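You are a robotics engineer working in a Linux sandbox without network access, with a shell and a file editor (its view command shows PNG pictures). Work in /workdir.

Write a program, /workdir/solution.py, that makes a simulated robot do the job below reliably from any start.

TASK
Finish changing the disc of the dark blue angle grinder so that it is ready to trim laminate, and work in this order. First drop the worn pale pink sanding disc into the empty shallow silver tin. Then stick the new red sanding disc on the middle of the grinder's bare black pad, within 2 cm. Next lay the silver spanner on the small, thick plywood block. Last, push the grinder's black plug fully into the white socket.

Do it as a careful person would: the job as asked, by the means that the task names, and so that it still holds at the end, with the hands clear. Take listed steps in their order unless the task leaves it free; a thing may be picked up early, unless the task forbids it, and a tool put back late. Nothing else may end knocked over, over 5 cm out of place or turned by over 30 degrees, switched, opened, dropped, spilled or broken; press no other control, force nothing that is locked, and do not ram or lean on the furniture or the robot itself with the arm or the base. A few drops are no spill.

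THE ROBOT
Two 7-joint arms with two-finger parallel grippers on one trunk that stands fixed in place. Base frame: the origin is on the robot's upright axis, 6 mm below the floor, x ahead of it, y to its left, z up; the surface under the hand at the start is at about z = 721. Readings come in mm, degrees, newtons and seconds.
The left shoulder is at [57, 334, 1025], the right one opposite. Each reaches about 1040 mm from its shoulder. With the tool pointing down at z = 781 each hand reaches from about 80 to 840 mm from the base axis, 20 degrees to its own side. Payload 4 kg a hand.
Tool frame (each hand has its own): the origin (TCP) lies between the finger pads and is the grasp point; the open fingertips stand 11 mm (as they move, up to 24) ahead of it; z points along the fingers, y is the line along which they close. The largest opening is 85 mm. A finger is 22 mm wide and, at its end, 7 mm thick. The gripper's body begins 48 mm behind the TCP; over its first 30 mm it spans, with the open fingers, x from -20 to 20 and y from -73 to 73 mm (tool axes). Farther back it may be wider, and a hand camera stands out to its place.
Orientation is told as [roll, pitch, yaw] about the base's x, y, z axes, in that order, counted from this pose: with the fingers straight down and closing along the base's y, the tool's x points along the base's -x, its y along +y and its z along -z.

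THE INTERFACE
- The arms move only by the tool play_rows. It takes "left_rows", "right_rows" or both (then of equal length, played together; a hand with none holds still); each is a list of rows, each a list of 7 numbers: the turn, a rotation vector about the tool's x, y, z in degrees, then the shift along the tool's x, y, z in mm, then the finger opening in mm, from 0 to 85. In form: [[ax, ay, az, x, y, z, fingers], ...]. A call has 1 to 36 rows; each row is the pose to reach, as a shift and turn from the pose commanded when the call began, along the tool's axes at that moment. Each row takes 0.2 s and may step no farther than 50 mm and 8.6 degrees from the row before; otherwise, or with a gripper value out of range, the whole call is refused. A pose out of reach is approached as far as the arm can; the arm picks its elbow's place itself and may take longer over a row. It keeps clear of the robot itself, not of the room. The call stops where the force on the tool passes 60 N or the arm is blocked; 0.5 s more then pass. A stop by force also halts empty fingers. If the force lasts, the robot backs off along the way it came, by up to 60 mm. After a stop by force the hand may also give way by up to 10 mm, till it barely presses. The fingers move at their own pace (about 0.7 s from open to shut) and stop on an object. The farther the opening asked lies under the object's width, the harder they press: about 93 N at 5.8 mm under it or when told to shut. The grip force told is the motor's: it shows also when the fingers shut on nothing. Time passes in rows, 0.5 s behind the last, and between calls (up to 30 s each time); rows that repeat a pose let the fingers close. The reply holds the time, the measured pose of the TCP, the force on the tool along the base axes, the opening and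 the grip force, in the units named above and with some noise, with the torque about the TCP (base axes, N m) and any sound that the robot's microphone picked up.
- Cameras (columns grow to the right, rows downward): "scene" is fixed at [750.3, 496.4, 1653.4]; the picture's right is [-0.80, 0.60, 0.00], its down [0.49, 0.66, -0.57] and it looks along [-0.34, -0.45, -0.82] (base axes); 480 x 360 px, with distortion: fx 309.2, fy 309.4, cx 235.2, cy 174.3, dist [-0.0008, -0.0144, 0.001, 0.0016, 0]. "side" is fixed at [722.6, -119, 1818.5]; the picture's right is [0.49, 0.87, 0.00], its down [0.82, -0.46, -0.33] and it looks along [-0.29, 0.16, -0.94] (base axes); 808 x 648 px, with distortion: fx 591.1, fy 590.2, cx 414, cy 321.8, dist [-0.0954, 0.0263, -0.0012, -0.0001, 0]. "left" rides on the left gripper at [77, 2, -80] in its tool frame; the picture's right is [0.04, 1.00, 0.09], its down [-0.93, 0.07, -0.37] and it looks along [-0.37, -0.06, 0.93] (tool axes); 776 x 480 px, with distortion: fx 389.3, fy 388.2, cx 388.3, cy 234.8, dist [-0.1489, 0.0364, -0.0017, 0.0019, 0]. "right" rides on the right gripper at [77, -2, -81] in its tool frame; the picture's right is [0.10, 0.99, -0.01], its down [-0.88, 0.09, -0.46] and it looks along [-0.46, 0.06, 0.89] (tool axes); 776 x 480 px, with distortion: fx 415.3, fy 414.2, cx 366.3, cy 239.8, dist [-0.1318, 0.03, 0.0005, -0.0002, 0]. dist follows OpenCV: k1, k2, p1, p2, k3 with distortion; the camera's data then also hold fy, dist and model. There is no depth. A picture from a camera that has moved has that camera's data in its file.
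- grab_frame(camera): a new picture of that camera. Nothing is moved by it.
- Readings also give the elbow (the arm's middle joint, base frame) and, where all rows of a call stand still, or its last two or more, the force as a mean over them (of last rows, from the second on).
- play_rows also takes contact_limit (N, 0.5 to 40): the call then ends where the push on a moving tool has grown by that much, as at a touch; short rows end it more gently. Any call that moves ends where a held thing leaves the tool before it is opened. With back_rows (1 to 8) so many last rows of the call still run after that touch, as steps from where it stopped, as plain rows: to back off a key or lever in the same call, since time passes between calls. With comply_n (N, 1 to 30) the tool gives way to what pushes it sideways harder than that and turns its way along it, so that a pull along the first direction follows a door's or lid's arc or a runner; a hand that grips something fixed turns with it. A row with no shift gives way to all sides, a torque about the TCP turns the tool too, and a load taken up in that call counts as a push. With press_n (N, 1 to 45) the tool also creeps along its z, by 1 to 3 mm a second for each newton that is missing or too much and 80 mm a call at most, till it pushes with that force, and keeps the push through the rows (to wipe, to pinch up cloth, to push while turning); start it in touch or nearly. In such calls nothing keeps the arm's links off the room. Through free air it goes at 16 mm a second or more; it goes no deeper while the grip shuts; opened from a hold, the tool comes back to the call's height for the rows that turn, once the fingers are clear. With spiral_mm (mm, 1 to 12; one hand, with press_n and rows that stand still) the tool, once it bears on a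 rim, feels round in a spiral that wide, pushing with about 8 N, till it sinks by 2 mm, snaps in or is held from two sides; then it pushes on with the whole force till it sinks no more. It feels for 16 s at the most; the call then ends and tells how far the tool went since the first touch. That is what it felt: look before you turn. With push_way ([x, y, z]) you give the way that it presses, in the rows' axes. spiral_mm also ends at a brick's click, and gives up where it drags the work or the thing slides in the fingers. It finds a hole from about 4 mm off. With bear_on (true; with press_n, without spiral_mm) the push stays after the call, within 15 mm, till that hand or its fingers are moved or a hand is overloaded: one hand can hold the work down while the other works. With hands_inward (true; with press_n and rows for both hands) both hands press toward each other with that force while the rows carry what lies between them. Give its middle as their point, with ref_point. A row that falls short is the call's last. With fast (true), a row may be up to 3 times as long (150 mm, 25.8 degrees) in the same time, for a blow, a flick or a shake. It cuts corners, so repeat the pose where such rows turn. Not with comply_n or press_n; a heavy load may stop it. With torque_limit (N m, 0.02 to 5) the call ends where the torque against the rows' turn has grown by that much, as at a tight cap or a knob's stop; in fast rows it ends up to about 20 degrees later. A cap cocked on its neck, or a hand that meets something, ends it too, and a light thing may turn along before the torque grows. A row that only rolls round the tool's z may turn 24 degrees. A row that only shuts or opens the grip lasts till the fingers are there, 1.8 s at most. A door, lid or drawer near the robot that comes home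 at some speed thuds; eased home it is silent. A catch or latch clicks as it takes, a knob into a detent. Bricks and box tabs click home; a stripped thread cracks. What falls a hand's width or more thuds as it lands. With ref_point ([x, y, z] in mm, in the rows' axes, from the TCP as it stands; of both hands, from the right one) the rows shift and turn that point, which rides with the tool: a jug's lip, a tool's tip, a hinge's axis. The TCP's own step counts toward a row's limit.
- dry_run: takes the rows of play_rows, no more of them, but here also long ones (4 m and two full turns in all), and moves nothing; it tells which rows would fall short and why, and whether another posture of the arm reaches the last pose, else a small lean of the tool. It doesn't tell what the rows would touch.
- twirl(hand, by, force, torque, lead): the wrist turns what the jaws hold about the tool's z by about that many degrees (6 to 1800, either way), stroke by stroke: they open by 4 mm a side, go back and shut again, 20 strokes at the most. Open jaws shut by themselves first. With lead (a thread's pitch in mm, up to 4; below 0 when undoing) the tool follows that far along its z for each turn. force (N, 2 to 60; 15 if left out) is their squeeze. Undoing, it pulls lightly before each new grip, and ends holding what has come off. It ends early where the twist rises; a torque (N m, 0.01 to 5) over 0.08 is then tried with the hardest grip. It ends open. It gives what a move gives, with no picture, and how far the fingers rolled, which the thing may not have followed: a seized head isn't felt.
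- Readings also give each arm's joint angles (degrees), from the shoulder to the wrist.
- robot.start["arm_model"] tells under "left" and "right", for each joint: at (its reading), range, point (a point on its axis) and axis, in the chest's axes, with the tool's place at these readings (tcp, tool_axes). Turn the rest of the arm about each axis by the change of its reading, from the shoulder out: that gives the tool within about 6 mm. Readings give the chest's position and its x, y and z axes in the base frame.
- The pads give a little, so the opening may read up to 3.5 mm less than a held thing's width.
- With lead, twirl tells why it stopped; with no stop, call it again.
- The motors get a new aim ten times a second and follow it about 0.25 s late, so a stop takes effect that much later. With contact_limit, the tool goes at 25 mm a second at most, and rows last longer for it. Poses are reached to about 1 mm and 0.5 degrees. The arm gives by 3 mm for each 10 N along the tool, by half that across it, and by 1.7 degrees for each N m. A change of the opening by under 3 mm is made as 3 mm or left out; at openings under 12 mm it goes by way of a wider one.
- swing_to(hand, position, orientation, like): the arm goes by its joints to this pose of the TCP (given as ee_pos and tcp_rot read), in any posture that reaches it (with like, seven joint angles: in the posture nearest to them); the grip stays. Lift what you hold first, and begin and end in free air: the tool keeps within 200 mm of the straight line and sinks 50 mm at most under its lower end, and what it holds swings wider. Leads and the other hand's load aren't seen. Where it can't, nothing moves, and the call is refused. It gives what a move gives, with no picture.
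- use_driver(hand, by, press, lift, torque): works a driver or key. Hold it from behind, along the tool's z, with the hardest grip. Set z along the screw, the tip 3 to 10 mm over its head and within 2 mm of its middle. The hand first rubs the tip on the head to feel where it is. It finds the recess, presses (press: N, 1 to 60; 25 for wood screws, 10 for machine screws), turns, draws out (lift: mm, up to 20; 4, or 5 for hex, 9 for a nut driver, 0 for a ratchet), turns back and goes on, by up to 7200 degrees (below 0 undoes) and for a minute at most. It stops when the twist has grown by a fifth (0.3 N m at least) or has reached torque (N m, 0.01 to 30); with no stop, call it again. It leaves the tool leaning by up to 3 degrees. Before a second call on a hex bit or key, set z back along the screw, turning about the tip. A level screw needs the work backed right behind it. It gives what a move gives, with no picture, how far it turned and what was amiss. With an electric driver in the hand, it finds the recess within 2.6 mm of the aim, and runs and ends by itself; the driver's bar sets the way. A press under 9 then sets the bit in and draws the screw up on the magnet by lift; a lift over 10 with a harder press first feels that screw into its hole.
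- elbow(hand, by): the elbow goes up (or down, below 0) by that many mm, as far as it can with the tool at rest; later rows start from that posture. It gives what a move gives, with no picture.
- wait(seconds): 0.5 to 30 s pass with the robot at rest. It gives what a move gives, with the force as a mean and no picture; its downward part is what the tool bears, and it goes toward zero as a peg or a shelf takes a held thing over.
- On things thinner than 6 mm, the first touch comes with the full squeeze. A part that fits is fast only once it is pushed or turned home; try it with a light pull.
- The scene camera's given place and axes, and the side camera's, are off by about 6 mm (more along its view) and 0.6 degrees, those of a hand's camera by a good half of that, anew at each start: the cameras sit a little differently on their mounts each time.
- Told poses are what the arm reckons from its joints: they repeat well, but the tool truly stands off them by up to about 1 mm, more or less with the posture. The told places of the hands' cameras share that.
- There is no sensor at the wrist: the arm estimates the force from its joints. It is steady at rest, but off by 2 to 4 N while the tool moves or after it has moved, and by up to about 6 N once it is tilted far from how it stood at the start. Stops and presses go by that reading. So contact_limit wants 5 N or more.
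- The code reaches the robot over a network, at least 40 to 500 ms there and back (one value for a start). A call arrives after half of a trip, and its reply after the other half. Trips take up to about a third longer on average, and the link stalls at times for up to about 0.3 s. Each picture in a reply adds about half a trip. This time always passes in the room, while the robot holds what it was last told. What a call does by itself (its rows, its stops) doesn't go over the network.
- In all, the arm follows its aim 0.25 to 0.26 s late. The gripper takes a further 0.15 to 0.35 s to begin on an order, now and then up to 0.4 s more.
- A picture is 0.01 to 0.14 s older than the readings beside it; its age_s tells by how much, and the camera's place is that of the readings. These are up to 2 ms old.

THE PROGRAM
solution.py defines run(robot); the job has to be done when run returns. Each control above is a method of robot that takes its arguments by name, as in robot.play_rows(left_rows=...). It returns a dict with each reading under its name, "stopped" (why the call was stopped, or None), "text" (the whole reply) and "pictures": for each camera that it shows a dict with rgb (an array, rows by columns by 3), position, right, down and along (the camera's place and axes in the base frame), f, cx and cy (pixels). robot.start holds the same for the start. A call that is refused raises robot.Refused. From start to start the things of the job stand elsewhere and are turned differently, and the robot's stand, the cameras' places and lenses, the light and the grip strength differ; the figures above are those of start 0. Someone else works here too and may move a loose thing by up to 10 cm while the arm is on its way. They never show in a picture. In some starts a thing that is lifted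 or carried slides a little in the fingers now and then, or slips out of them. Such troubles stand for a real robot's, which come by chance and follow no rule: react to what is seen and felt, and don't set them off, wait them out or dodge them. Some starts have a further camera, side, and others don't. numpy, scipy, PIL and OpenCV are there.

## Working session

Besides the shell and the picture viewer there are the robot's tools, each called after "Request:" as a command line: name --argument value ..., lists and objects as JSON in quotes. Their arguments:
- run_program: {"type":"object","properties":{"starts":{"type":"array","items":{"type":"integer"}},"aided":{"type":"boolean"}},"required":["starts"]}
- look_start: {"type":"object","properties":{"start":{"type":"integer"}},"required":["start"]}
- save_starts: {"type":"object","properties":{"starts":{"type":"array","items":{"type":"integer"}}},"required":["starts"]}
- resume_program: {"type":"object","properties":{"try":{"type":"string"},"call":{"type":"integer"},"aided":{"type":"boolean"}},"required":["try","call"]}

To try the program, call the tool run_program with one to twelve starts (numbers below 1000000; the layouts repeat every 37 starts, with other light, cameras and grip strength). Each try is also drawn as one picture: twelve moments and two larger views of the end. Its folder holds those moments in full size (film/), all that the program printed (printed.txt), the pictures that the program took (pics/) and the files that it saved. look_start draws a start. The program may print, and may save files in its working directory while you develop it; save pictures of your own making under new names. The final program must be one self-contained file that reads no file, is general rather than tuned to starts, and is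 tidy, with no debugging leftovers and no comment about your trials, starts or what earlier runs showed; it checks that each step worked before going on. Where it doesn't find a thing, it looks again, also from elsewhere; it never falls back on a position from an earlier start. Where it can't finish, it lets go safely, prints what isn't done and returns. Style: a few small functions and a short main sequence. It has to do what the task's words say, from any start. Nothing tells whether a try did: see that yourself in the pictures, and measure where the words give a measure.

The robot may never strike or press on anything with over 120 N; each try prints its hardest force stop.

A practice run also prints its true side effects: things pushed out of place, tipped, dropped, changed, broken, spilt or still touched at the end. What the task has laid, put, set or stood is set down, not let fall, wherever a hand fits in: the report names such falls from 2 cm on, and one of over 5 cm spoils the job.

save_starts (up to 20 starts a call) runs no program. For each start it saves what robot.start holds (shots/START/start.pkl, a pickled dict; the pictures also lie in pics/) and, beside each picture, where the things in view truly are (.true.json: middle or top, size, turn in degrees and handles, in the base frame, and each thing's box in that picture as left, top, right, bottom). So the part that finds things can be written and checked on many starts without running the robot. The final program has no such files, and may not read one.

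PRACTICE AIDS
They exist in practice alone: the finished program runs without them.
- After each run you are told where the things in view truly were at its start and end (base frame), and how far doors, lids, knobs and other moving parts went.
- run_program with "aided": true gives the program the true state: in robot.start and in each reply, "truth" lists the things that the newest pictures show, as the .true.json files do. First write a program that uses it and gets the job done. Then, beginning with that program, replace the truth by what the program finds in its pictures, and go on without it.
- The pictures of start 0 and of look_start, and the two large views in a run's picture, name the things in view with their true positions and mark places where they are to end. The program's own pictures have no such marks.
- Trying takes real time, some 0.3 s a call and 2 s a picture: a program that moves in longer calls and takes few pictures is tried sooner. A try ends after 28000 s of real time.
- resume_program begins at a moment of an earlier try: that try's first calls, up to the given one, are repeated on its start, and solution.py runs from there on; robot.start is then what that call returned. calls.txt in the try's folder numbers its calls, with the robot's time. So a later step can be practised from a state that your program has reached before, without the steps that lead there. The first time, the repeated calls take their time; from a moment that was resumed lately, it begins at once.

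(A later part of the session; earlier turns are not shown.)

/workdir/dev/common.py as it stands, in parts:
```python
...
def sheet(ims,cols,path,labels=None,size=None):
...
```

Request:
run_program --starts '[7,35]' --aided true

```text
start 7: the program ran to its end; ended at 45 s after 23 calls; force stops 0; side effects: grinder plug was not pressed home; picture: runs/011_start7/film.png
truly, at the start (base frame, mm): used sanding disc middle [538.0, -132.0, 814.0], turned 94.0 degrees; shallow tin middle [771.0, -134.0, 727.0], turned 3.0 degrees; new coarse disc middle [516.0, 48.0, 766.0], turned 94.0 degrees; grinder pad face top [668.0, 332.0, 797.0], turned 94.0 degrees; spanner middle [701.0, 16.0, 707.0], turned -135.0 degrees; plywood block middle [478.0, 222.0, 711.0], turned -168.0 degrees; grinder plug middle [476.0, -287.0, 724.0], turned -86.0 degrees; socket middle [424.0, -423.0, 732.0], turned 94.0 degrees; glue spreader middle [701.0, 212.0, 941.0], turned 116.0 degrees; wood stain tin middle [556.0, -126.0, 758.0], turned 94.0 degrees; claw hammer middle [584.0, -413.0, 717.0], turned 101.0 degrees; small wax polish tin middle [516.0, 48.0, 735.0], turned 94.0 degrees; grinder cord middle [392.0, 220.0, 710.0]; cut-off glue bottle middle [701.0, 212.0, 822.0], turned 91.0 degrees; amber screw tub middle [717.0, -248.0, 740.0], turned 64.0 degrees; laminate chip middle [673.0, -308.0, 704.0], turned 176.0 degrees
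truly, at the end (base frame, mm): used sanding disc middle [538.0, -132.0, 814.0], turned 94.0 degrees; shallow tin middle [771.0, -134.0, 727.0], turned 3.0 degrees; new coarse disc middle [516.0, 48.0, 766.0], turned 94.0 degrees; grinder pad face top [668.0, 332.0, 797.0], turned 94.0 degrees; spanner middle [701.0, 16.0, 707.0], turned -135.0 degrees; plywood block middle [478.0, 222.0, 711.0], turned -168.0 degrees; grinder plug middle [382.0, -274.0, 719.0], turned -73.0 degrees; socket middle [424.0, -423.0, 732.0], turned 94.0 degrees; claw hammer middle [584.0, -413.0, 717.0], turned 101.0 degrees; glue spreader middle [701.0, 212.0, 941.0], turned 116.0 degrees; laminate chip middle [673.0, -308.0, 704.0], turned 176.0 degrees; wood stain tin middle [556.0, -126.0, 758.0], turned 94.0 degrees; small wax polish tin middle [516.0, 48.0, 735.0], turned 94.0 degrees; amber screw tub middle [717.0, -248.0, 740.0], turned 64.0 degrees; white drawer front middle [763.0, -454.0, 711.0], turned 99.0 degrees; cut-off glue bottle middle [701.0, 212.0, 822.0], turned 91.0 degrees
. -287.  751.] err [ 0.4 -0.3  0.2] 0.2 w 50.4 0.0 F [-0.6, -0.8, -0.2] q [-30  58 -57 111  66  52 121] 
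right t=6.5 to [ 476.4 -287.3  751.2] err [ 0.  -0.2  0.5] 0.1 w 33.3 89.7 F [-0.6, -0.8, 0.3] q [-30  58 -57 111  66  52 121] 
    grinder plug [476.0, -288.0, 724.0] [33.0, 37.0, 40.0] yaw -86.0 tilt 0 [704.0, 744.0]
right t=8.3 to [ 476.4 -287.5  851.7] err [-0.1 -1.   0.3] 0.1 w 33.3 90.0 F [-1.3, -1.1, -2.3] q [-35  50 -68 107  53  63 130] 
right t=11.5 to [ 424. -423.  843.] err [-0.3  1.4  0.2] 0.3 w 33.3 89.9 F [0.5, 0.6, -2.0] q [-48  36 -48 116  38  46  71] 
    grinder plug [424.0, -421.0, 815.0] [33.0, 37.0, 40.0] yaw -176.0 tilt 0 [795.0, 835.0]
right t=12.9 to [ 424. -423.  799.] err [-0.5  0.2 -1. ] 0.2 w 33.3 89.7 F [-1.0, 0.1, -0.3] q [-44  40 -42 118  44  39  66] 
    grinder plug [424.0, -422.0, 770.0] [33.0, 37.0, 40.0] yaw -176.0 tilt 0 [750.0, 790.0]
right t=13.8 to [ 426.  -423.8  798. ] err [ 0.7 -0.5  0.4] 0.5 w 33.3 89.9 F [-2.6, 0.2, -2.1] q [-44  40 -42 117  43  40  67] 
right t=31.4 to [ 426.7 -424.3  798.4] err [ 1.7  5.4 -6.8] 0.3 w 33.3 89.9 F [-4.4, -0.5, 6.9] q [-42  41 -41 117  44  38  66] 
   extra {'stopped': None, 'the right tool went since the first touch': [1.8, 5.2, 0.0]}
    grinder plug [429.0, -419.0, 763.0] [33.0, 37.0, 40.0] yaw -176.0 tilt 0 [743.0, 783.0]
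right t=34.4 to [ 428.4 -418.9  791.6] err [ 1.4 -0.5 -0.1] 0.2 w 33.3 89.4 F [-6.6, 1.1, 27.5] q [-42  41 -41 117  44  38  66] 
   extra {'stopped': None}
    grinder plug [430.0, -419.0, 763.0] [33.0, 37.0, 40.0] yaw -176.0 tilt 0 [743.0, 783.0]
right t=37.4 to [ 429.8 -419.4  791.5] err [0.1 0.1 0. ] 0.1 w 33.3 90.4 F [-7.9, -0.1, 37.3] q [-42  41 -41 117  44  38  66] 
   extra {'stopped': None}
    grinder plug [430.0, -419.0, 763.0] [33.0, 37.0, 40.0] yaw -175.0 tilt 0 [743.0, 783.0]
right t=40.3 to [ 429.9 -419.3  791.5] err [0.1 0.  0. ] 0.1 w 33.3 89.7 F [-8.0, -0.6, 42.0] q [-42  41 -41 117  44  38  66] 
   extra {'stopped': None}
    grinder plug [430.0, -419.0, 763.0] [33.0, 37.0, 40.0] yaw -175.0 tilt 0 [743.0, 783.0]
right t=43.2 to [ 430.  -419.3  791.5] err [0.9 0.2 0. ] 0.1 w 60.0 0.2 F [-2.0, -0.6, -0.5] q [-42  41 -41 117  44  38  66] 
right t=44.4 to [ 430.9 -419.1  871.5] err [ -1.7  -1.  -17.7] 0.4 w 60.0 0.1 F [-2.1, 0.0, -1.9] q [-48  35 -49 114  35  47  74] 
    grinder plug [382.0, -274.0, 719.0] [33.0, 37.0, 40.0] yaw -73.0 tilt 44 [691.0, 747.0]
    socket [424.0, -423.0, 732.0] [84.0, 84.0, 22.0] yaw 94.0 tilt 0 [721.0, 743.0]

start 35: the program ran to its end; ended at 48 s after 23 calls; force stops 0; side effects: none; picture: runs/011_start35/film.png
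truly, at the start (base frame, mm): used sanding disc middle [499.0, -199.0, 907.0], turned 88.0 degrees; shallow tin middle [749.0, -230.0, 809.0], turned 42.0 degrees; new coarse disc middle [498.0, 6.0, 860.0], turned 88.0 degrees; grinder pad face top [706.0, 309.0, 888.0], turned 88.0 degrees; spanner middle [705.0, 5.0, 786.0], turned -101.0 degrees; plywood block middle [401.0, 175.0, 791.0], turned 18.0 degrees; grinder plug middle [472.0, -310.0, 805.0], turned -36.0 degrees; socket middle [335.0, -515.0, 816.0], turned 88.0 degrees; glue spreader middle [662.0, 131.0, 1047.0], turned 69.0 degrees; cut-off glue bottle middle [662.0, 131.0, 914.0], turned 44.0 degrees; small wax polish tin middle [498.0, 6.0, 821.0], turned 88.0 degrees; wood stain tin middle [522.0, -195.0, 844.0], turned 88.0 degrees; grinder cord middle [374.0, 205.0, 791.0]; grinder switch middle [601.0, 278.0, 814.0], slid to 0.0 (shut 0.0, open 12.0); angle grinder middle [578.0, 314.0, 821.0], turned -2.0 degrees; claw hammer middle [518.0, -523.0, 798.0], turned 95.0 degrees
truly, at the end (base frame, mm): used sanding disc middle [499.0, -199.0, 907.0], turned 88.0 degrees; shallow tin middle [749.0, -230.0, 809.0], turned 42.0 degrees; new coarse disc middle [498.0, 6.0, 860.0], turned 88.0 degrees; grinder pad face top [706.0, 309.0, 888.0], turned 88.0 degrees; spanner middle [705.0, 5.0, 786.0], turned -101.0 degrees; plywood block middle [401.0, 175.0, 791.0], turned 18.0 degrees; grinder plug middle [334.0, -502.0, 848.0], turned 5.0 degrees; socket middle [335.0, -515.0, 816.0], turned 88.0 degrees; glue spreader middle [662.0, 131.0, 1047.0], turned 69.0 degrees; claw hammer middle [518.0, -523.0, 798.0], turned 95.0 degrees; cut-off glue bottle middle [662.0, 131.0, 914.0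], turned 44.0 degrees; small wax polish tin middle [498.0, 6.0, 821.0], turned 88.0 degrees; grinder cord middle [374.0, 179.0, 787.0]; laminate chip middle [629.0, -416.0, 783.0], turned -164.0 degrees; grinder switch middle [601.0, 278.0, 814.0], slid to 0.0 (shut 0.0, open 12.0); wood stain tin middle [522.0, -195.0, 844.0], turned 88.0 degrees
truly, parts that move: grinder switch slides from 0 (shut) to 12 (open) mm: 0 at the start, 0 to 0 on the way, 0 at the end
 
right t=7.4 to [ 472.  -310.   834.5] err [-0.2  0.3  0.4] 0.2 w 50.4 0.1 F [1.9, 0.7, 0.4] q [-18  34 -30 109  25  43  28] 
right t=9.5 to [ 471.8 -309.7  834.9] err [ 0.1 -0.3  0.8] 0.1 w 38.1 56.8 F [1.7, 0.6, 0.6] q [-18  34 -30 110  25  43  28] 
    grinder plug [472.0, -310.0, 805.0] [38.0, 42.0, 45.0] yaw -36.0 tilt 1 [782.0, 828.0]
right t=11.5 to [ 471.9 -310.   935.7] err [ 0.4  0.  -0.5] 0.1 w 38.1 56.2 F [2.2, 0.5, -1.4] q [-23  25 -36 102  17  58  35] 
right t=14.8 to [ 335. -515.  927.] err [ 0.8 -0.4  0.3] 0.2 w 38.1 56.3 F [1.5, 3.4, -3.2] q [-70  18 -44 116  15  52 106] 
    grinder plug [335.0, -515.0, 896.0] [38.0, 42.0, 45.0] yaw -2.0 tilt 1 [873.0, 919.0]
right t=16.3 to [ 335. -515.  883.] err [ 0.1  0.  -0.8] 0.2 w 38.1 56.1 F [1.8, 1.0, -1.9] q [-65  22 -40 120  21  44 100] 
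    grinder plug [335.0, -515.0, 852.0] [38.0, 42.0, 45.0] yaw -2.0 tilt 1 [828.0, 875.0]
right t=17.5 to [ 337.6 -515.   882.2] err [-0.3  0.   0. ] 0.4 w 38.1 56.9 F [1.2, 0.9, -2.9] q [-65  22 -40 120  20  44 100] 
right t=34.8 to [ 337.3 -515.   882.2] err [ 2.9  4.3 -1.2] 0.2 w 38.1 56.0 F [-1.1, 0.7, 6.0] q [-64  22 -40 120  21  44  99] 
   extra {'stopped': None, 'the right tool went since the first touch': [2.7, 4.4, 0.0]}
    grinder plug [340.0, -511.0, 850.0] [38.0, 42.0, 45.0] yaw -2.0 tilt 1 [827.0, 873.0]
right t=37.9 to [ 340.2 -510.7  881. ] err [0.5 0.1 0. ] 0.3 w 38.1 56.3 F [-4.4, 3.4, 26.7] q [-63  22 -39 120  21  44  99] 
   extra {'stopped': None}
    grinder plug [340.0, -511.0, 850.0] [38.0, 42.0, 45.0] yaw -2.0 tilt 1 [827.0, 873.0]
right t=41.1 to [ 340.7 -510.6  881. ] err [ 0.2 -0.1 -0.1] 0.1 w 38.1 56.7 F [-3.5, 2.4, 32.9] q [-63  22 -39 120  21  44  98] 
   extra {'stopped': None}
    grinder plug [341.0, -511.0, 850.0] [38.0, 42.0, 45.0] yaw -2.0 tilt 1 [827.0, 873.0]
right t=44.2 to [ 340.9 -510.7  880.9] err [0.3 0.  0. ] 0.2 w 38.1 56.2 F [-9.0, 2.7, 46.0] q [-63  22 -39 120  21  44  98] 
   extra {'stopped': None}
    grinder plug [341.0, -511.0, 850.0] [38.0, 42.0, 45.0] yaw -2.0 tilt 1 [827.0, 873.0]
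right t=47.1 to [ 341.2 -510.7  880.9] err [ 0.7 -0.8  0. ] 0.0 w 59.6 0.1 F [1.2, 0.1, -1.0] q [-63  22 -39 120  21  44  98] 
right t=48.1 to [ 341.9 -511.5  960.9] err [ -1.2   0.2 -18.2] 0.4 w 59.6 0.3 F [0.9, 2.3, -1.5] q [-69  16 -44 114  13  55 106] 
    grinder plug [334.0, -502.0, 848.0] [38.0, 42.0, 45.0] yaw 5.0 tilt 27 [818.0, 878.0]
    socket [335.0, -515.0, 816.0] [84.0, 84.0, 22.0] yaw 88.0 tilt 0 [805.0, 827.0]
```

```bash
cd /workdir/dev; for r in 011 012; do sed 's/ q \[[^]]*\]//' ../runs/${r}*/printed.txt; done; python3 -c "
from common import *
fs=[f for r in ('011','012') for f in sorted(glob.glob(f'../runs/{r}*/pics/*right.png'))[2:]]
sheet([cv2.imread(f)[:,:,::-1][:,140:620] for f in fs],5,'/tmp/a.png',None,(380,380))"
```

```text
-126.0 -126.0 -92.0
right t=2.6 to [ 472. -310. 1005.] err [-0.2 -0.4  0.2] 0.3 w 50.4 0.0 F [2.2, 1.7, -0.5] 
right t=5.3 to [ 472. -310.  935.] err [ 0.3  0.6 -0.9] 0.3 w 50.4 0.1 F [1.4, 1.1, -1.0] 
right t=7.4 to [ 472.  -310.   834.5] err [-0.2  0.3  0.4] 0.2 w 50.4 0.1 F [1.9, 0.7, 0.4] 
right t=9.5 to [ 471.8 -309.7  834.9] err [ 0.1 -0.3  0.8] 0.1 w 38.1 56.8 F [1.7, 0.6, 0.6] 
    grinder plug [472.0, -310.0, 805.0] [38.0, 42.0, 45.0] yaw -36.0 tilt 1 [782.0, 828.0]
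right t=11.5 to [ 471.9 -310.   935.7] err [ 0.4  0.  -0.5] 0.1 w 38.1 56.2 F [2.2, 0.5, -1.4] 
right t=14.8 to [ 335. -515.  927.] err [ 0.8 -0.4  0.3] 0.2 w 38.1 56.3 F [1.5, 3.4, -3.2] 
    grinder plug [335.0, -515.0, 896.0] [38.0, 42.0, 45.0] yaw -2.0 tilt 1 [873.0, 919.0]
right t=16.3 to [ 335. -515.  883.] err [ 0.1  0.  -0.8] 0.2 w 38.1 56.1 F [1.8, 1.0, -1.9] 
    grinder plug [335.0, -515.0, 852.0] [38.0, 42.0, 45.0] yaw -2.0 tilt 1 [828.0, 875.0]
right t=17.5 to [ 337.6 -515.   882.2] err [-0.3  0.   0. ] 0.4 w 38.1 56.9 F [1.2, 0.9, -2.9] 
right t=34.8 to [ 337.3 -515.   882.2] err [ 2.9  4.3 -1.2] 0.2 w 38.1 56.0 F [-1.1, 0.7, 6.0] 
   extra {'stopped': None, 'the right tool went since the first touch': [2.7, 4.4, 0.0]}
    grinder plug [340.0, -511.0, 850.0] [38.0, 42.0, 45.0] yaw -2.0 tilt 1 [827.0, 873.0]
right t=37.9 to [ 340.2 -510.7  881. ] err [0.5 0.1 0. ] 0.3 w 38.1 56.3 F [-4.4, 3.4, 26.7] 
   extra {'stopped': None}
    grinder plug [340.0, -511.0, 850.0] [38.0, 42.0, 45.0] yaw -2.0 tilt 1 [827.0, 873.0]
right t=41.1 to [ 340.7 -510.6  881. ] err [ 0.2 -0.1 -0.1] 0.1 w 38.1 56.7 F [-3.5, 2.4, 32.9] 
   extra {'stopped': None}
    grinder plug [341.0, -511.0, 850.0] [38.0, 42.0, 45.0] yaw -2.0 tilt 1 [827.0, 873.0]
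right t=44.2 to [ 340.9 -510.7  880.9] err [0.3 0.  0. ] 0.2 w 38.1 56.2 F [-9.0, 2.7, 46.0] 
   extra {'stopped': None}
    grinder plug [341.0, -511.0, 850.0] [38.0, 42.0, 45.0] yaw -2.0 tilt 1 [827.0, 873.0]
right t=47.1 to [ 341.2 -510.7  880.9] err [ 0.7 -0.8  0. ] 0.0 w 59.6 0.1 F [1.2, 0.1, -1.0] 
right t=48.1 to [ 341.9 -511.5  960.9] err [ -1.2   0.2 -18.2] 0.4 w 59.6 0.3 F [0.9, 2.3, -1.5] 
    grinder plug [334.0, -502.0, 848.0] [38.0, 42.0, 45.0] yaw 5.0 tilt 27 [818.0, 878.0]
    socket [335.0, -515.0, 816.0] [84.0, 84.0, 22.0] yaw 88.0 tilt 0 [805.0, 827.0]
-176.0 4.0 -86.0
right t=1.2 to [ 476. -287.  924.] err [-0.8  0.  -0.3] 0.3 w 50.4 0.1 F [-2.0, 0.1, 0.5] 
right t=2.4 to [ 476. -287.  854.] err [ 0.5  0.4 -0.1] 0.5 w 50.4 0.0 F [-1.5, -1.8, 0.9] 
right t=4.4 to [ 476. -287.  751.] err [ 0.4 -0.3  0.2] 0.2 w 50.4 0.0 F [-0.6, -0.8, -0.2] 
right t=6.5 to [ 476.4 -287.3  751.2] err [ 0.  -0.2  0.5] 0.1 w 33.3 89.7 F [-0.6, -0.8, 0.3] 
    grinder plug [476.0, -288.0, 724.0] [33.0, 37.0, 40.0] yaw -86.0 tilt 0 [704.0, 744.0]
right t=8.3 to [ 476.4 -287.5  851.7] err [-0.1 -1.   0.3] 0.1 w 33.3 90.0 F [-1.3, -1.1, -2.3] 
right t=11.5 to [ 424. -423.  843.] err [-0.3  1.4  0.2] 0.3 w 33.3 89.9 F [0.5, 0.6, -2.0] 
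    grinder plug [424.0, -421.0, 815.0] [33.0, 37.0, 40.0] yaw -176.0 tilt 0 [795.0, 835.0]
right t=12.9 to [ 424. -423.  799.] err [-0.5  0.2 -1. ] 0.2 w 33.3 89.7 F [-1.0, 0.1, -0.3] 
    grinder plug [424.0, -422.0, 770.0] [33.0, 37.0, 40.0] yaw -176.0 tilt 0 [750.0, 790.0]
right t=13.8 to [ 426.  -423.8  798. ] err [ 0.7 -0.5  0.4] 0.5 w 33.3 89.9 F [-2.6, 0.2, -2.1] 
right t=31.4 to [ 426.7 -424.3  798.4] err [ 1.7  5.4 -6.8] 0.3 w 33.3 89.9 F [-4.4, -0.5, 6.9] 
   extra {'stopped': None, 'the right tool went since the first touch': [1.8, 5.2, 0.0]}
    grinder plug [429.0, -419.0, 763.0] [33.0, 37.0, 40.0] yaw -176.0 tilt 0 [743.0, 783.0]
right t=34.4 to [ 428.4 -418.9  791.6] err [ 1.4 -0.5 -0.1] 0.2 w 33.3 89.4 F [-6.6, 1.1, 27.5] 
   extra {'stopped': None}
    grinder plug [430.0, -419.0, 763.0] [33.0, 37.0, 40.0] yaw -176.0 tilt 0 [743.0, 783.0]
right t=37.4 to [ 429.8 -419.4  791.5] err [0.1 0.1 0. ] 0.1 w 33.3 90.4 F [-7.9, -0.1, 37.3] 
   extra {'stopped': None}
    grinder plug [430.0, -419.0, 763.0] [33.0, 37.0, 40.0] yaw -175.0 tilt 0 [743.0, 783.0]
right t=40.3 to [ 429.9 -419.3  791.5] err [0.1 0.  0. ] 0.1 w 33.3 89.7 F [-8.0, -0.6, 42.0] 
   extra {'stopped': None}
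    grinder plug [430.0, -419.0, 763.0] [33.0, 37.0, 40.0] yaw -175.0 tilt 0 [743.0, 783.0]
right t=43.2 to [ 430.  -419.3  791.5] err [0.9 0.2 0. ] 0.1 w 60.0 0.2 F [-2.0, -0.6, -0.5] 
right t=44.4 to [ 430.9 -419.1  871.5] err [ -1.7  -1.  -17.7] 0.4 w 60.0 0.1 F [-2.1, 0.0, -1.9] 
    grinder plug [382.0, -274.0, 719.0] [33.0, 37.0, 40.0] yaw -73.0 tilt 44 [691.0, 747.0]
    socket [424.0, -423.0, 732.0] [84.0, 84.0, 22.0] yaw 94.0 tilt 0 [721.0, 743.0]sed: can't read ../runs/012*/printed.txt: No such file or directory
```

View /tmp/a.png

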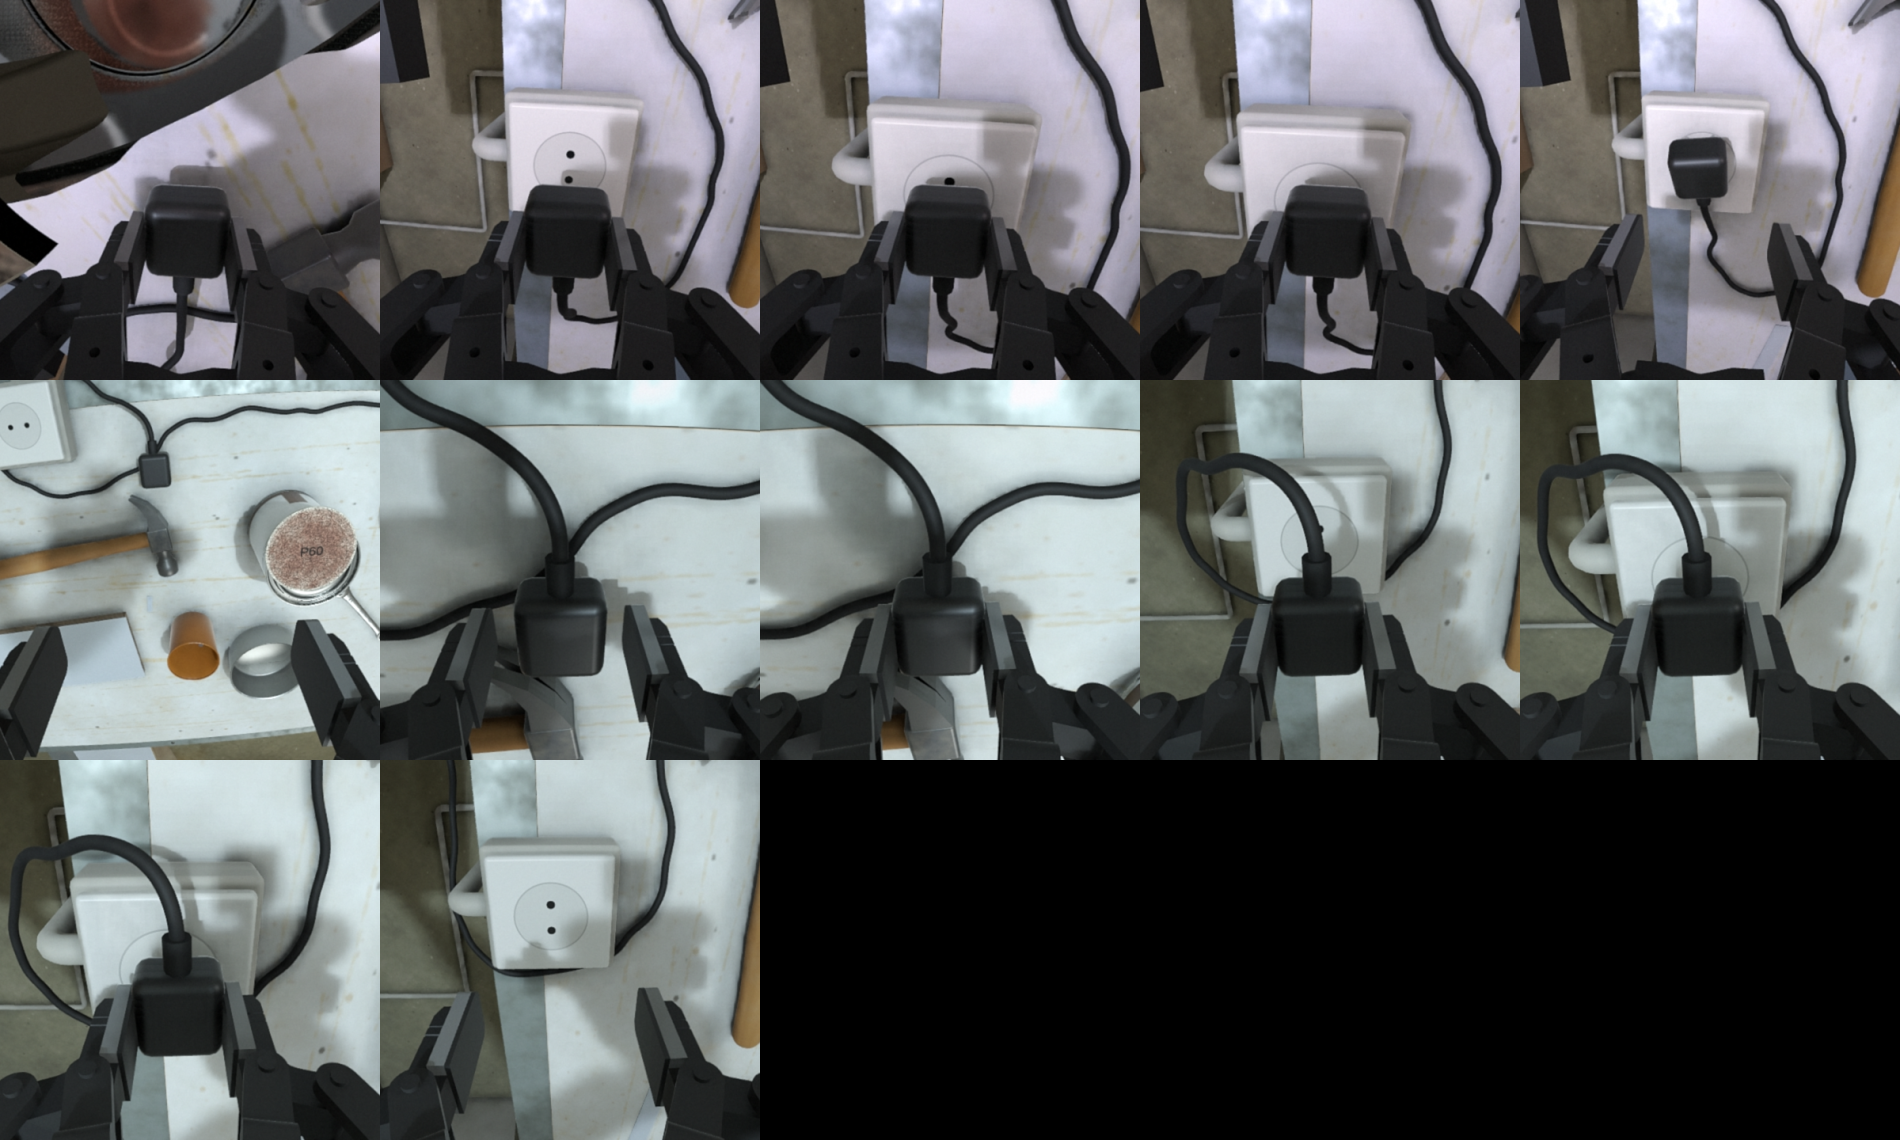

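```bash
cd /workdir; ls; ls dev runs; cat dev/base0.py dev/kin0.py dev/aux0.py dev/e4.py
```

```text
dev
pics
runs
shots
solution.py
start0
dev:
aux0.py
base0.py
common.py
e1.py
e2.py
e3.py
e4.py
kin0.py
pics.py
t1.py
t2.py

runs:
003_start0
004_start0
005_start0
006_start0
007_start0
008_start0
009_start0
010_start9
011_start35
011_start7
import numpy as np, cv2, pickle, time
from scipy.spatial.transform import Rotation as Rot
DOWN = np.diag([-1.0, 1.0, -1.0])
UP = np.array([0,0,1.0])
def unit(v): 
    v=np.asarray(v,float); return v/np.linalg.norm(v)
def rpy(r,p,y): return Rot.from_euler('xyz',[r,p,y],degrees=True).as_matrix()@DOWN
def to_rpy(R): return Rot.from_matrix(R@DOWN).as_euler('xyz',degrees=True)
def heading(a): return np.array([np.cos(np.radians(a)),np.sin(np.radians(a)),0])
def turn(axis,a): return Rot.from_rotvec(unit(axis)*np.radians(a)).as_matrix()
def frame(z,y):
    z=unit(z); x=unit(np.cross(y,z)); return np.c_[x,np.cross(z,x),z]
class Rig:
    def __init__(s,robot):
        s.robot=robot; s.last=robot.start; s.open={h:min(85,robot.start[h+'_width']) for h in('left','right')}
        s.truth={}; s.note(robot.start); s.shots=[]
    def note(s,r):
        if 'time_s' in r: s.last=r
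        for t in r.get('truth',[]) or []: s.truth[t['name']]=t
        return r
    def pose(s,h): return np.array(s.last[h+'_ee_pos'],float), rpy(*s.last[h+'_tcp_rot'])
    def move(s,h,p=None,R=None,w=None,step=40,astep=7,hold=0,**kw):
        p0,R0=s.pose(h)
        p=p0 if p is None else np.asarray(p,float); R=R0 if R is None else R
        if w is not None: s.open[h]=w
        d=R0.T@(p-p0); a=Rot.from_matrix(R0.T@R).as_rotvec(degrees=True)
        n=int(max(1,np.ceil(np.linalg.norm(d)/step),np.ceil(np.linalg.norm(a)/astep)))
        if n+hold>36:
            s.move(h,(p+p0)/2,R0@Rot.from_rotvec(a/2,degrees=True).as_matrix(),w,step,astep,0,**kw)
            return s.move(h,p,R,w,step,astep,hold,**kw)
        rows=[[*(a*k/n),*(d*k/n),s.open[h]] for k in range(1,n+1)]
        rows+= [rows[-1]]*hold
        r=s.note(s.robot.play_rows(**{h+'_rows':[[float(x) for x in q] for q in rows]},**kw))
        pp,RR=s.pose(h)
        print(f'{h} t={r["time_s"]} to',p.round(1),'err',(pp-p).round(1),round(Rot.from_matrix(RR.T@R).magnitude()*57.3,1),'w',r[h+'_width'],r[h+'_grasp_force'],'F',r[h+'_ft_force'],'q',np.round(r[h+'_joint angles']).astype(int),(r['stopped'] or '')[:90])
        return r
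    def look(s,c):
        r=s.note(s.robot.grab_frame(camera=c)); p=r['pictures'][c]; return p
class Kin:
    def __init__(s,start,hand):
        m=start['arm_model'][hand]; C=np.array(start['chest axes']).T; c=np.array(start['chest position'])
        s.at=np.array(m['at']); s.lo,s.hi=np.array(m['range']).T
        s.pt=np.array(m['point'])@C.T+c; s.ax=np.array(m['axis'])@C.T; s.ax/=np.linalg.norm(s.ax,axis=1)[:,None]
        s.tcp=C@m['tcp']+c; s.R=Rot.from_matrix(C@np.array(m['tool_axes']).T).as_matrix()
    def fk(s,q):
        q=np.atleast_2d(q); n=len(q); R=np.tile(np.eye(3),(n,1,1)); t=np.zeros((n,3)); P=[];A=[]
        for j in range(7):
            P.append(R@s.pt[j]+t); A.append(R@s.ax[j])
            Q=Rot.from_rotvec(np.radians(q[:,j]-s.at[j])[:,None]*s.ax[j]).as_matrix()
            R=R@Q; t=P[-1]-R@s.pt[j]
        return R@s.tcp+t,R@s.R,np.stack(P,1),np.stack(A,1)
    def ik(s,p,R,q,iters=40):
        q=np.atleast_2d(q).astype(float).copy()
        for _ in range(iters):
            pp,RR,P,A=s.fk(q)
            e=np.c_[(p-pp)/300,Rot.from_matrix(R@RR.transpose(0,2,1)).as_rotvec()]
            J=np.concatenate([np.cross(A,pp[:,None]-P)/300,A],2)
            d=(J@np.linalg.solve(J.transpose(0,2,1)@J+1e-3*np.eye(6),e[...,None]))[...,0]
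            d*=np.minimum(1,0.4/(np.abs(d).max(1,keepdims=True)+1e-9))
            q=np.clip(q+np.degrees(d),s.lo,s.hi)
        return q,np.linalg.norm(e,axis=1)*300
def side(az,pitch,flip):
    z=heading(az)*np.cos(np.radians(pitch))-UP*np.sin(np.radians(pitch)); return frame(z,UP*flip)
def swing(g,h,p,R,K,zmin=1000):
    k=K[h]; rng=np.random.default_rng(0)
    q0=np.array(g.last[h+'_joint angles'])
    q,e=k.ik(np.array(p,float),R,rng.uniform(k.lo,k.hi,(200,7)))
    q=q[(e<1)&(q[:,1]>0)]; P=k.fk(q)[2]
    m=np.minimum(np.minimum(q-k.lo,k.hi-q).min(1),40)-0.05*np.abs(q-q0).max(1)+np.minimum(P[:,3,2]-1200,0)*0.1+np.minimum(P[:,3,0]-200,0)*0.1
    for i in np.argsort(-m)[:10]:
        try:
            r=g.note(g.robot.swing_to(hand=h,position=[float(x) for x in p],orientation=[float(x) for x in to_rpy(R)],like=[float(x) for x in q[i]]))
            print('swing',h,'t',r['time_s'],q[i].round(),r[h+'_joint angles'],r[h+'_ee_pos'],r[h+'_elbow'],r['stopped']); return r
        except g.robot.Refused as ex: print('refused',q[i].round(),ex)
    raise RuntimeError
def aim(g,h,campos,target,xhint):
    "tool pose that puts the camera of hand h at campos looking at target"
    p0,R0=g.pose0[h]; c=g.robot.start['pictures'][h]
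    Rc=R0.T@np.c_[c['right'],c['down'],c['along']]; tc=R0.T@(c['position']-p0)
    z=unit(np.array(target,float)-campos); y=unit(np.cross(z,np.cross(xhint,z))); Rw=np.c_[np.cross(y,z),y,z]
    R=Rot.from_matrix(Rw@Rc.T).as_matrix(); return np.array(campos)-R@tc,R
def say(g,*names):
    for n in names:
        t=g.truth.get(n,{}); print('   ',n,t.get('centre',t.get('top')),t.get('size'),'yaw',t.get('yaw'),'tilt',t.get('tilt'),t.get('foot_top_z'))
def trace(k,q,poses):
    p0,R0=[x[0] for x in k.fk(q)[:2]]; Q=[];E=[]
    for p,R in poses:
        a=Rot.from_matrix(R0.T@R).as_rotvec(); n=int(max(1,np.linalg.norm(p-p0)/15,np.linalg.norm(a)/0.05))+1
        for t in np.arange(1,n+1)/n:
            q,e=k.ik(p0+(p-p0)*t,R0@Rot.from_rotvec(a*t).as_matrix(),q,3); Q.append(q[0]); E.append(e[0])
        p0,R0=np.array(p,float),R
    return np.array(Q),np.array(E)
def snd(r): print('   extra',{k:v for k,v in r.items() if not k.startswith(('left_','right_','chest','truth','pict','text','time','right joints'))})
def run(robot):
    g=Rig(robot); g.pose0={h:g.pose(h) for h in('left','right')}
    T=g.truth['grinder plug']; P=np.array(T['centre']); S=g.truth['socket']; C=np.array(S['centre'])+[0,0,11]
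    cord=T['yaw']-90; d=(S['yaw']-cord+90)%180-90
    psi=min([cord+k*180 for k in range(-3,3)],key=lambda a:abs(a+d/2+130)); psi2=psi+d; print(cord,psi,psi2)
    g.move('right',P+[0,0,200],rpy(0,0,psi/2),w=50); g.move('right',P+[0,0,130],rpy(0,0,psi))
    top=P[2]+T['size'][2]/2
    g.move('right',[P[0],P[1],top-17+24],rpy(0,0,psi),step=15); g.look('right')
    r=g.move('right',w=0,hold=2); g.look('right'); say(g,'grinder plug')
    if r['right_width']<20: return
    g.move('right',g.pose('right')[0]+[0,0,100],step=20)
    g.move('right',C+[0,0,100],rpy(0,0,psi2),step=20); g.look('right'); say(g,'grinder plug')
    g.move('right',C+[0,0,56],rpy(0,0,psi2),step=20); g.look('right'); say(g,'grinder plug')
    d=C-np.array(g.truth['grinder plug']['centre']); d[2]=0
    g.move('right',g.pose('right')[0]+np.clip(d,-8,8)+[2.5,0,0],rpy(0,0,psi2))
    snd(g.move('right',hold=5,press_n=20,spiral_mm=5)); g.look('right'); say(g,'grinder plug')
    for f in (28,36,45):
        snd(g.move('right',hold=10,press_n=f)); g.look('scene'); say(g,'grinder plug')
    g.move('right',w=60,hold=2); g.move('right',g.pose('right')[0]+[0,0,80]); g.look('right'); say(g,'grinder plug','socket')
```

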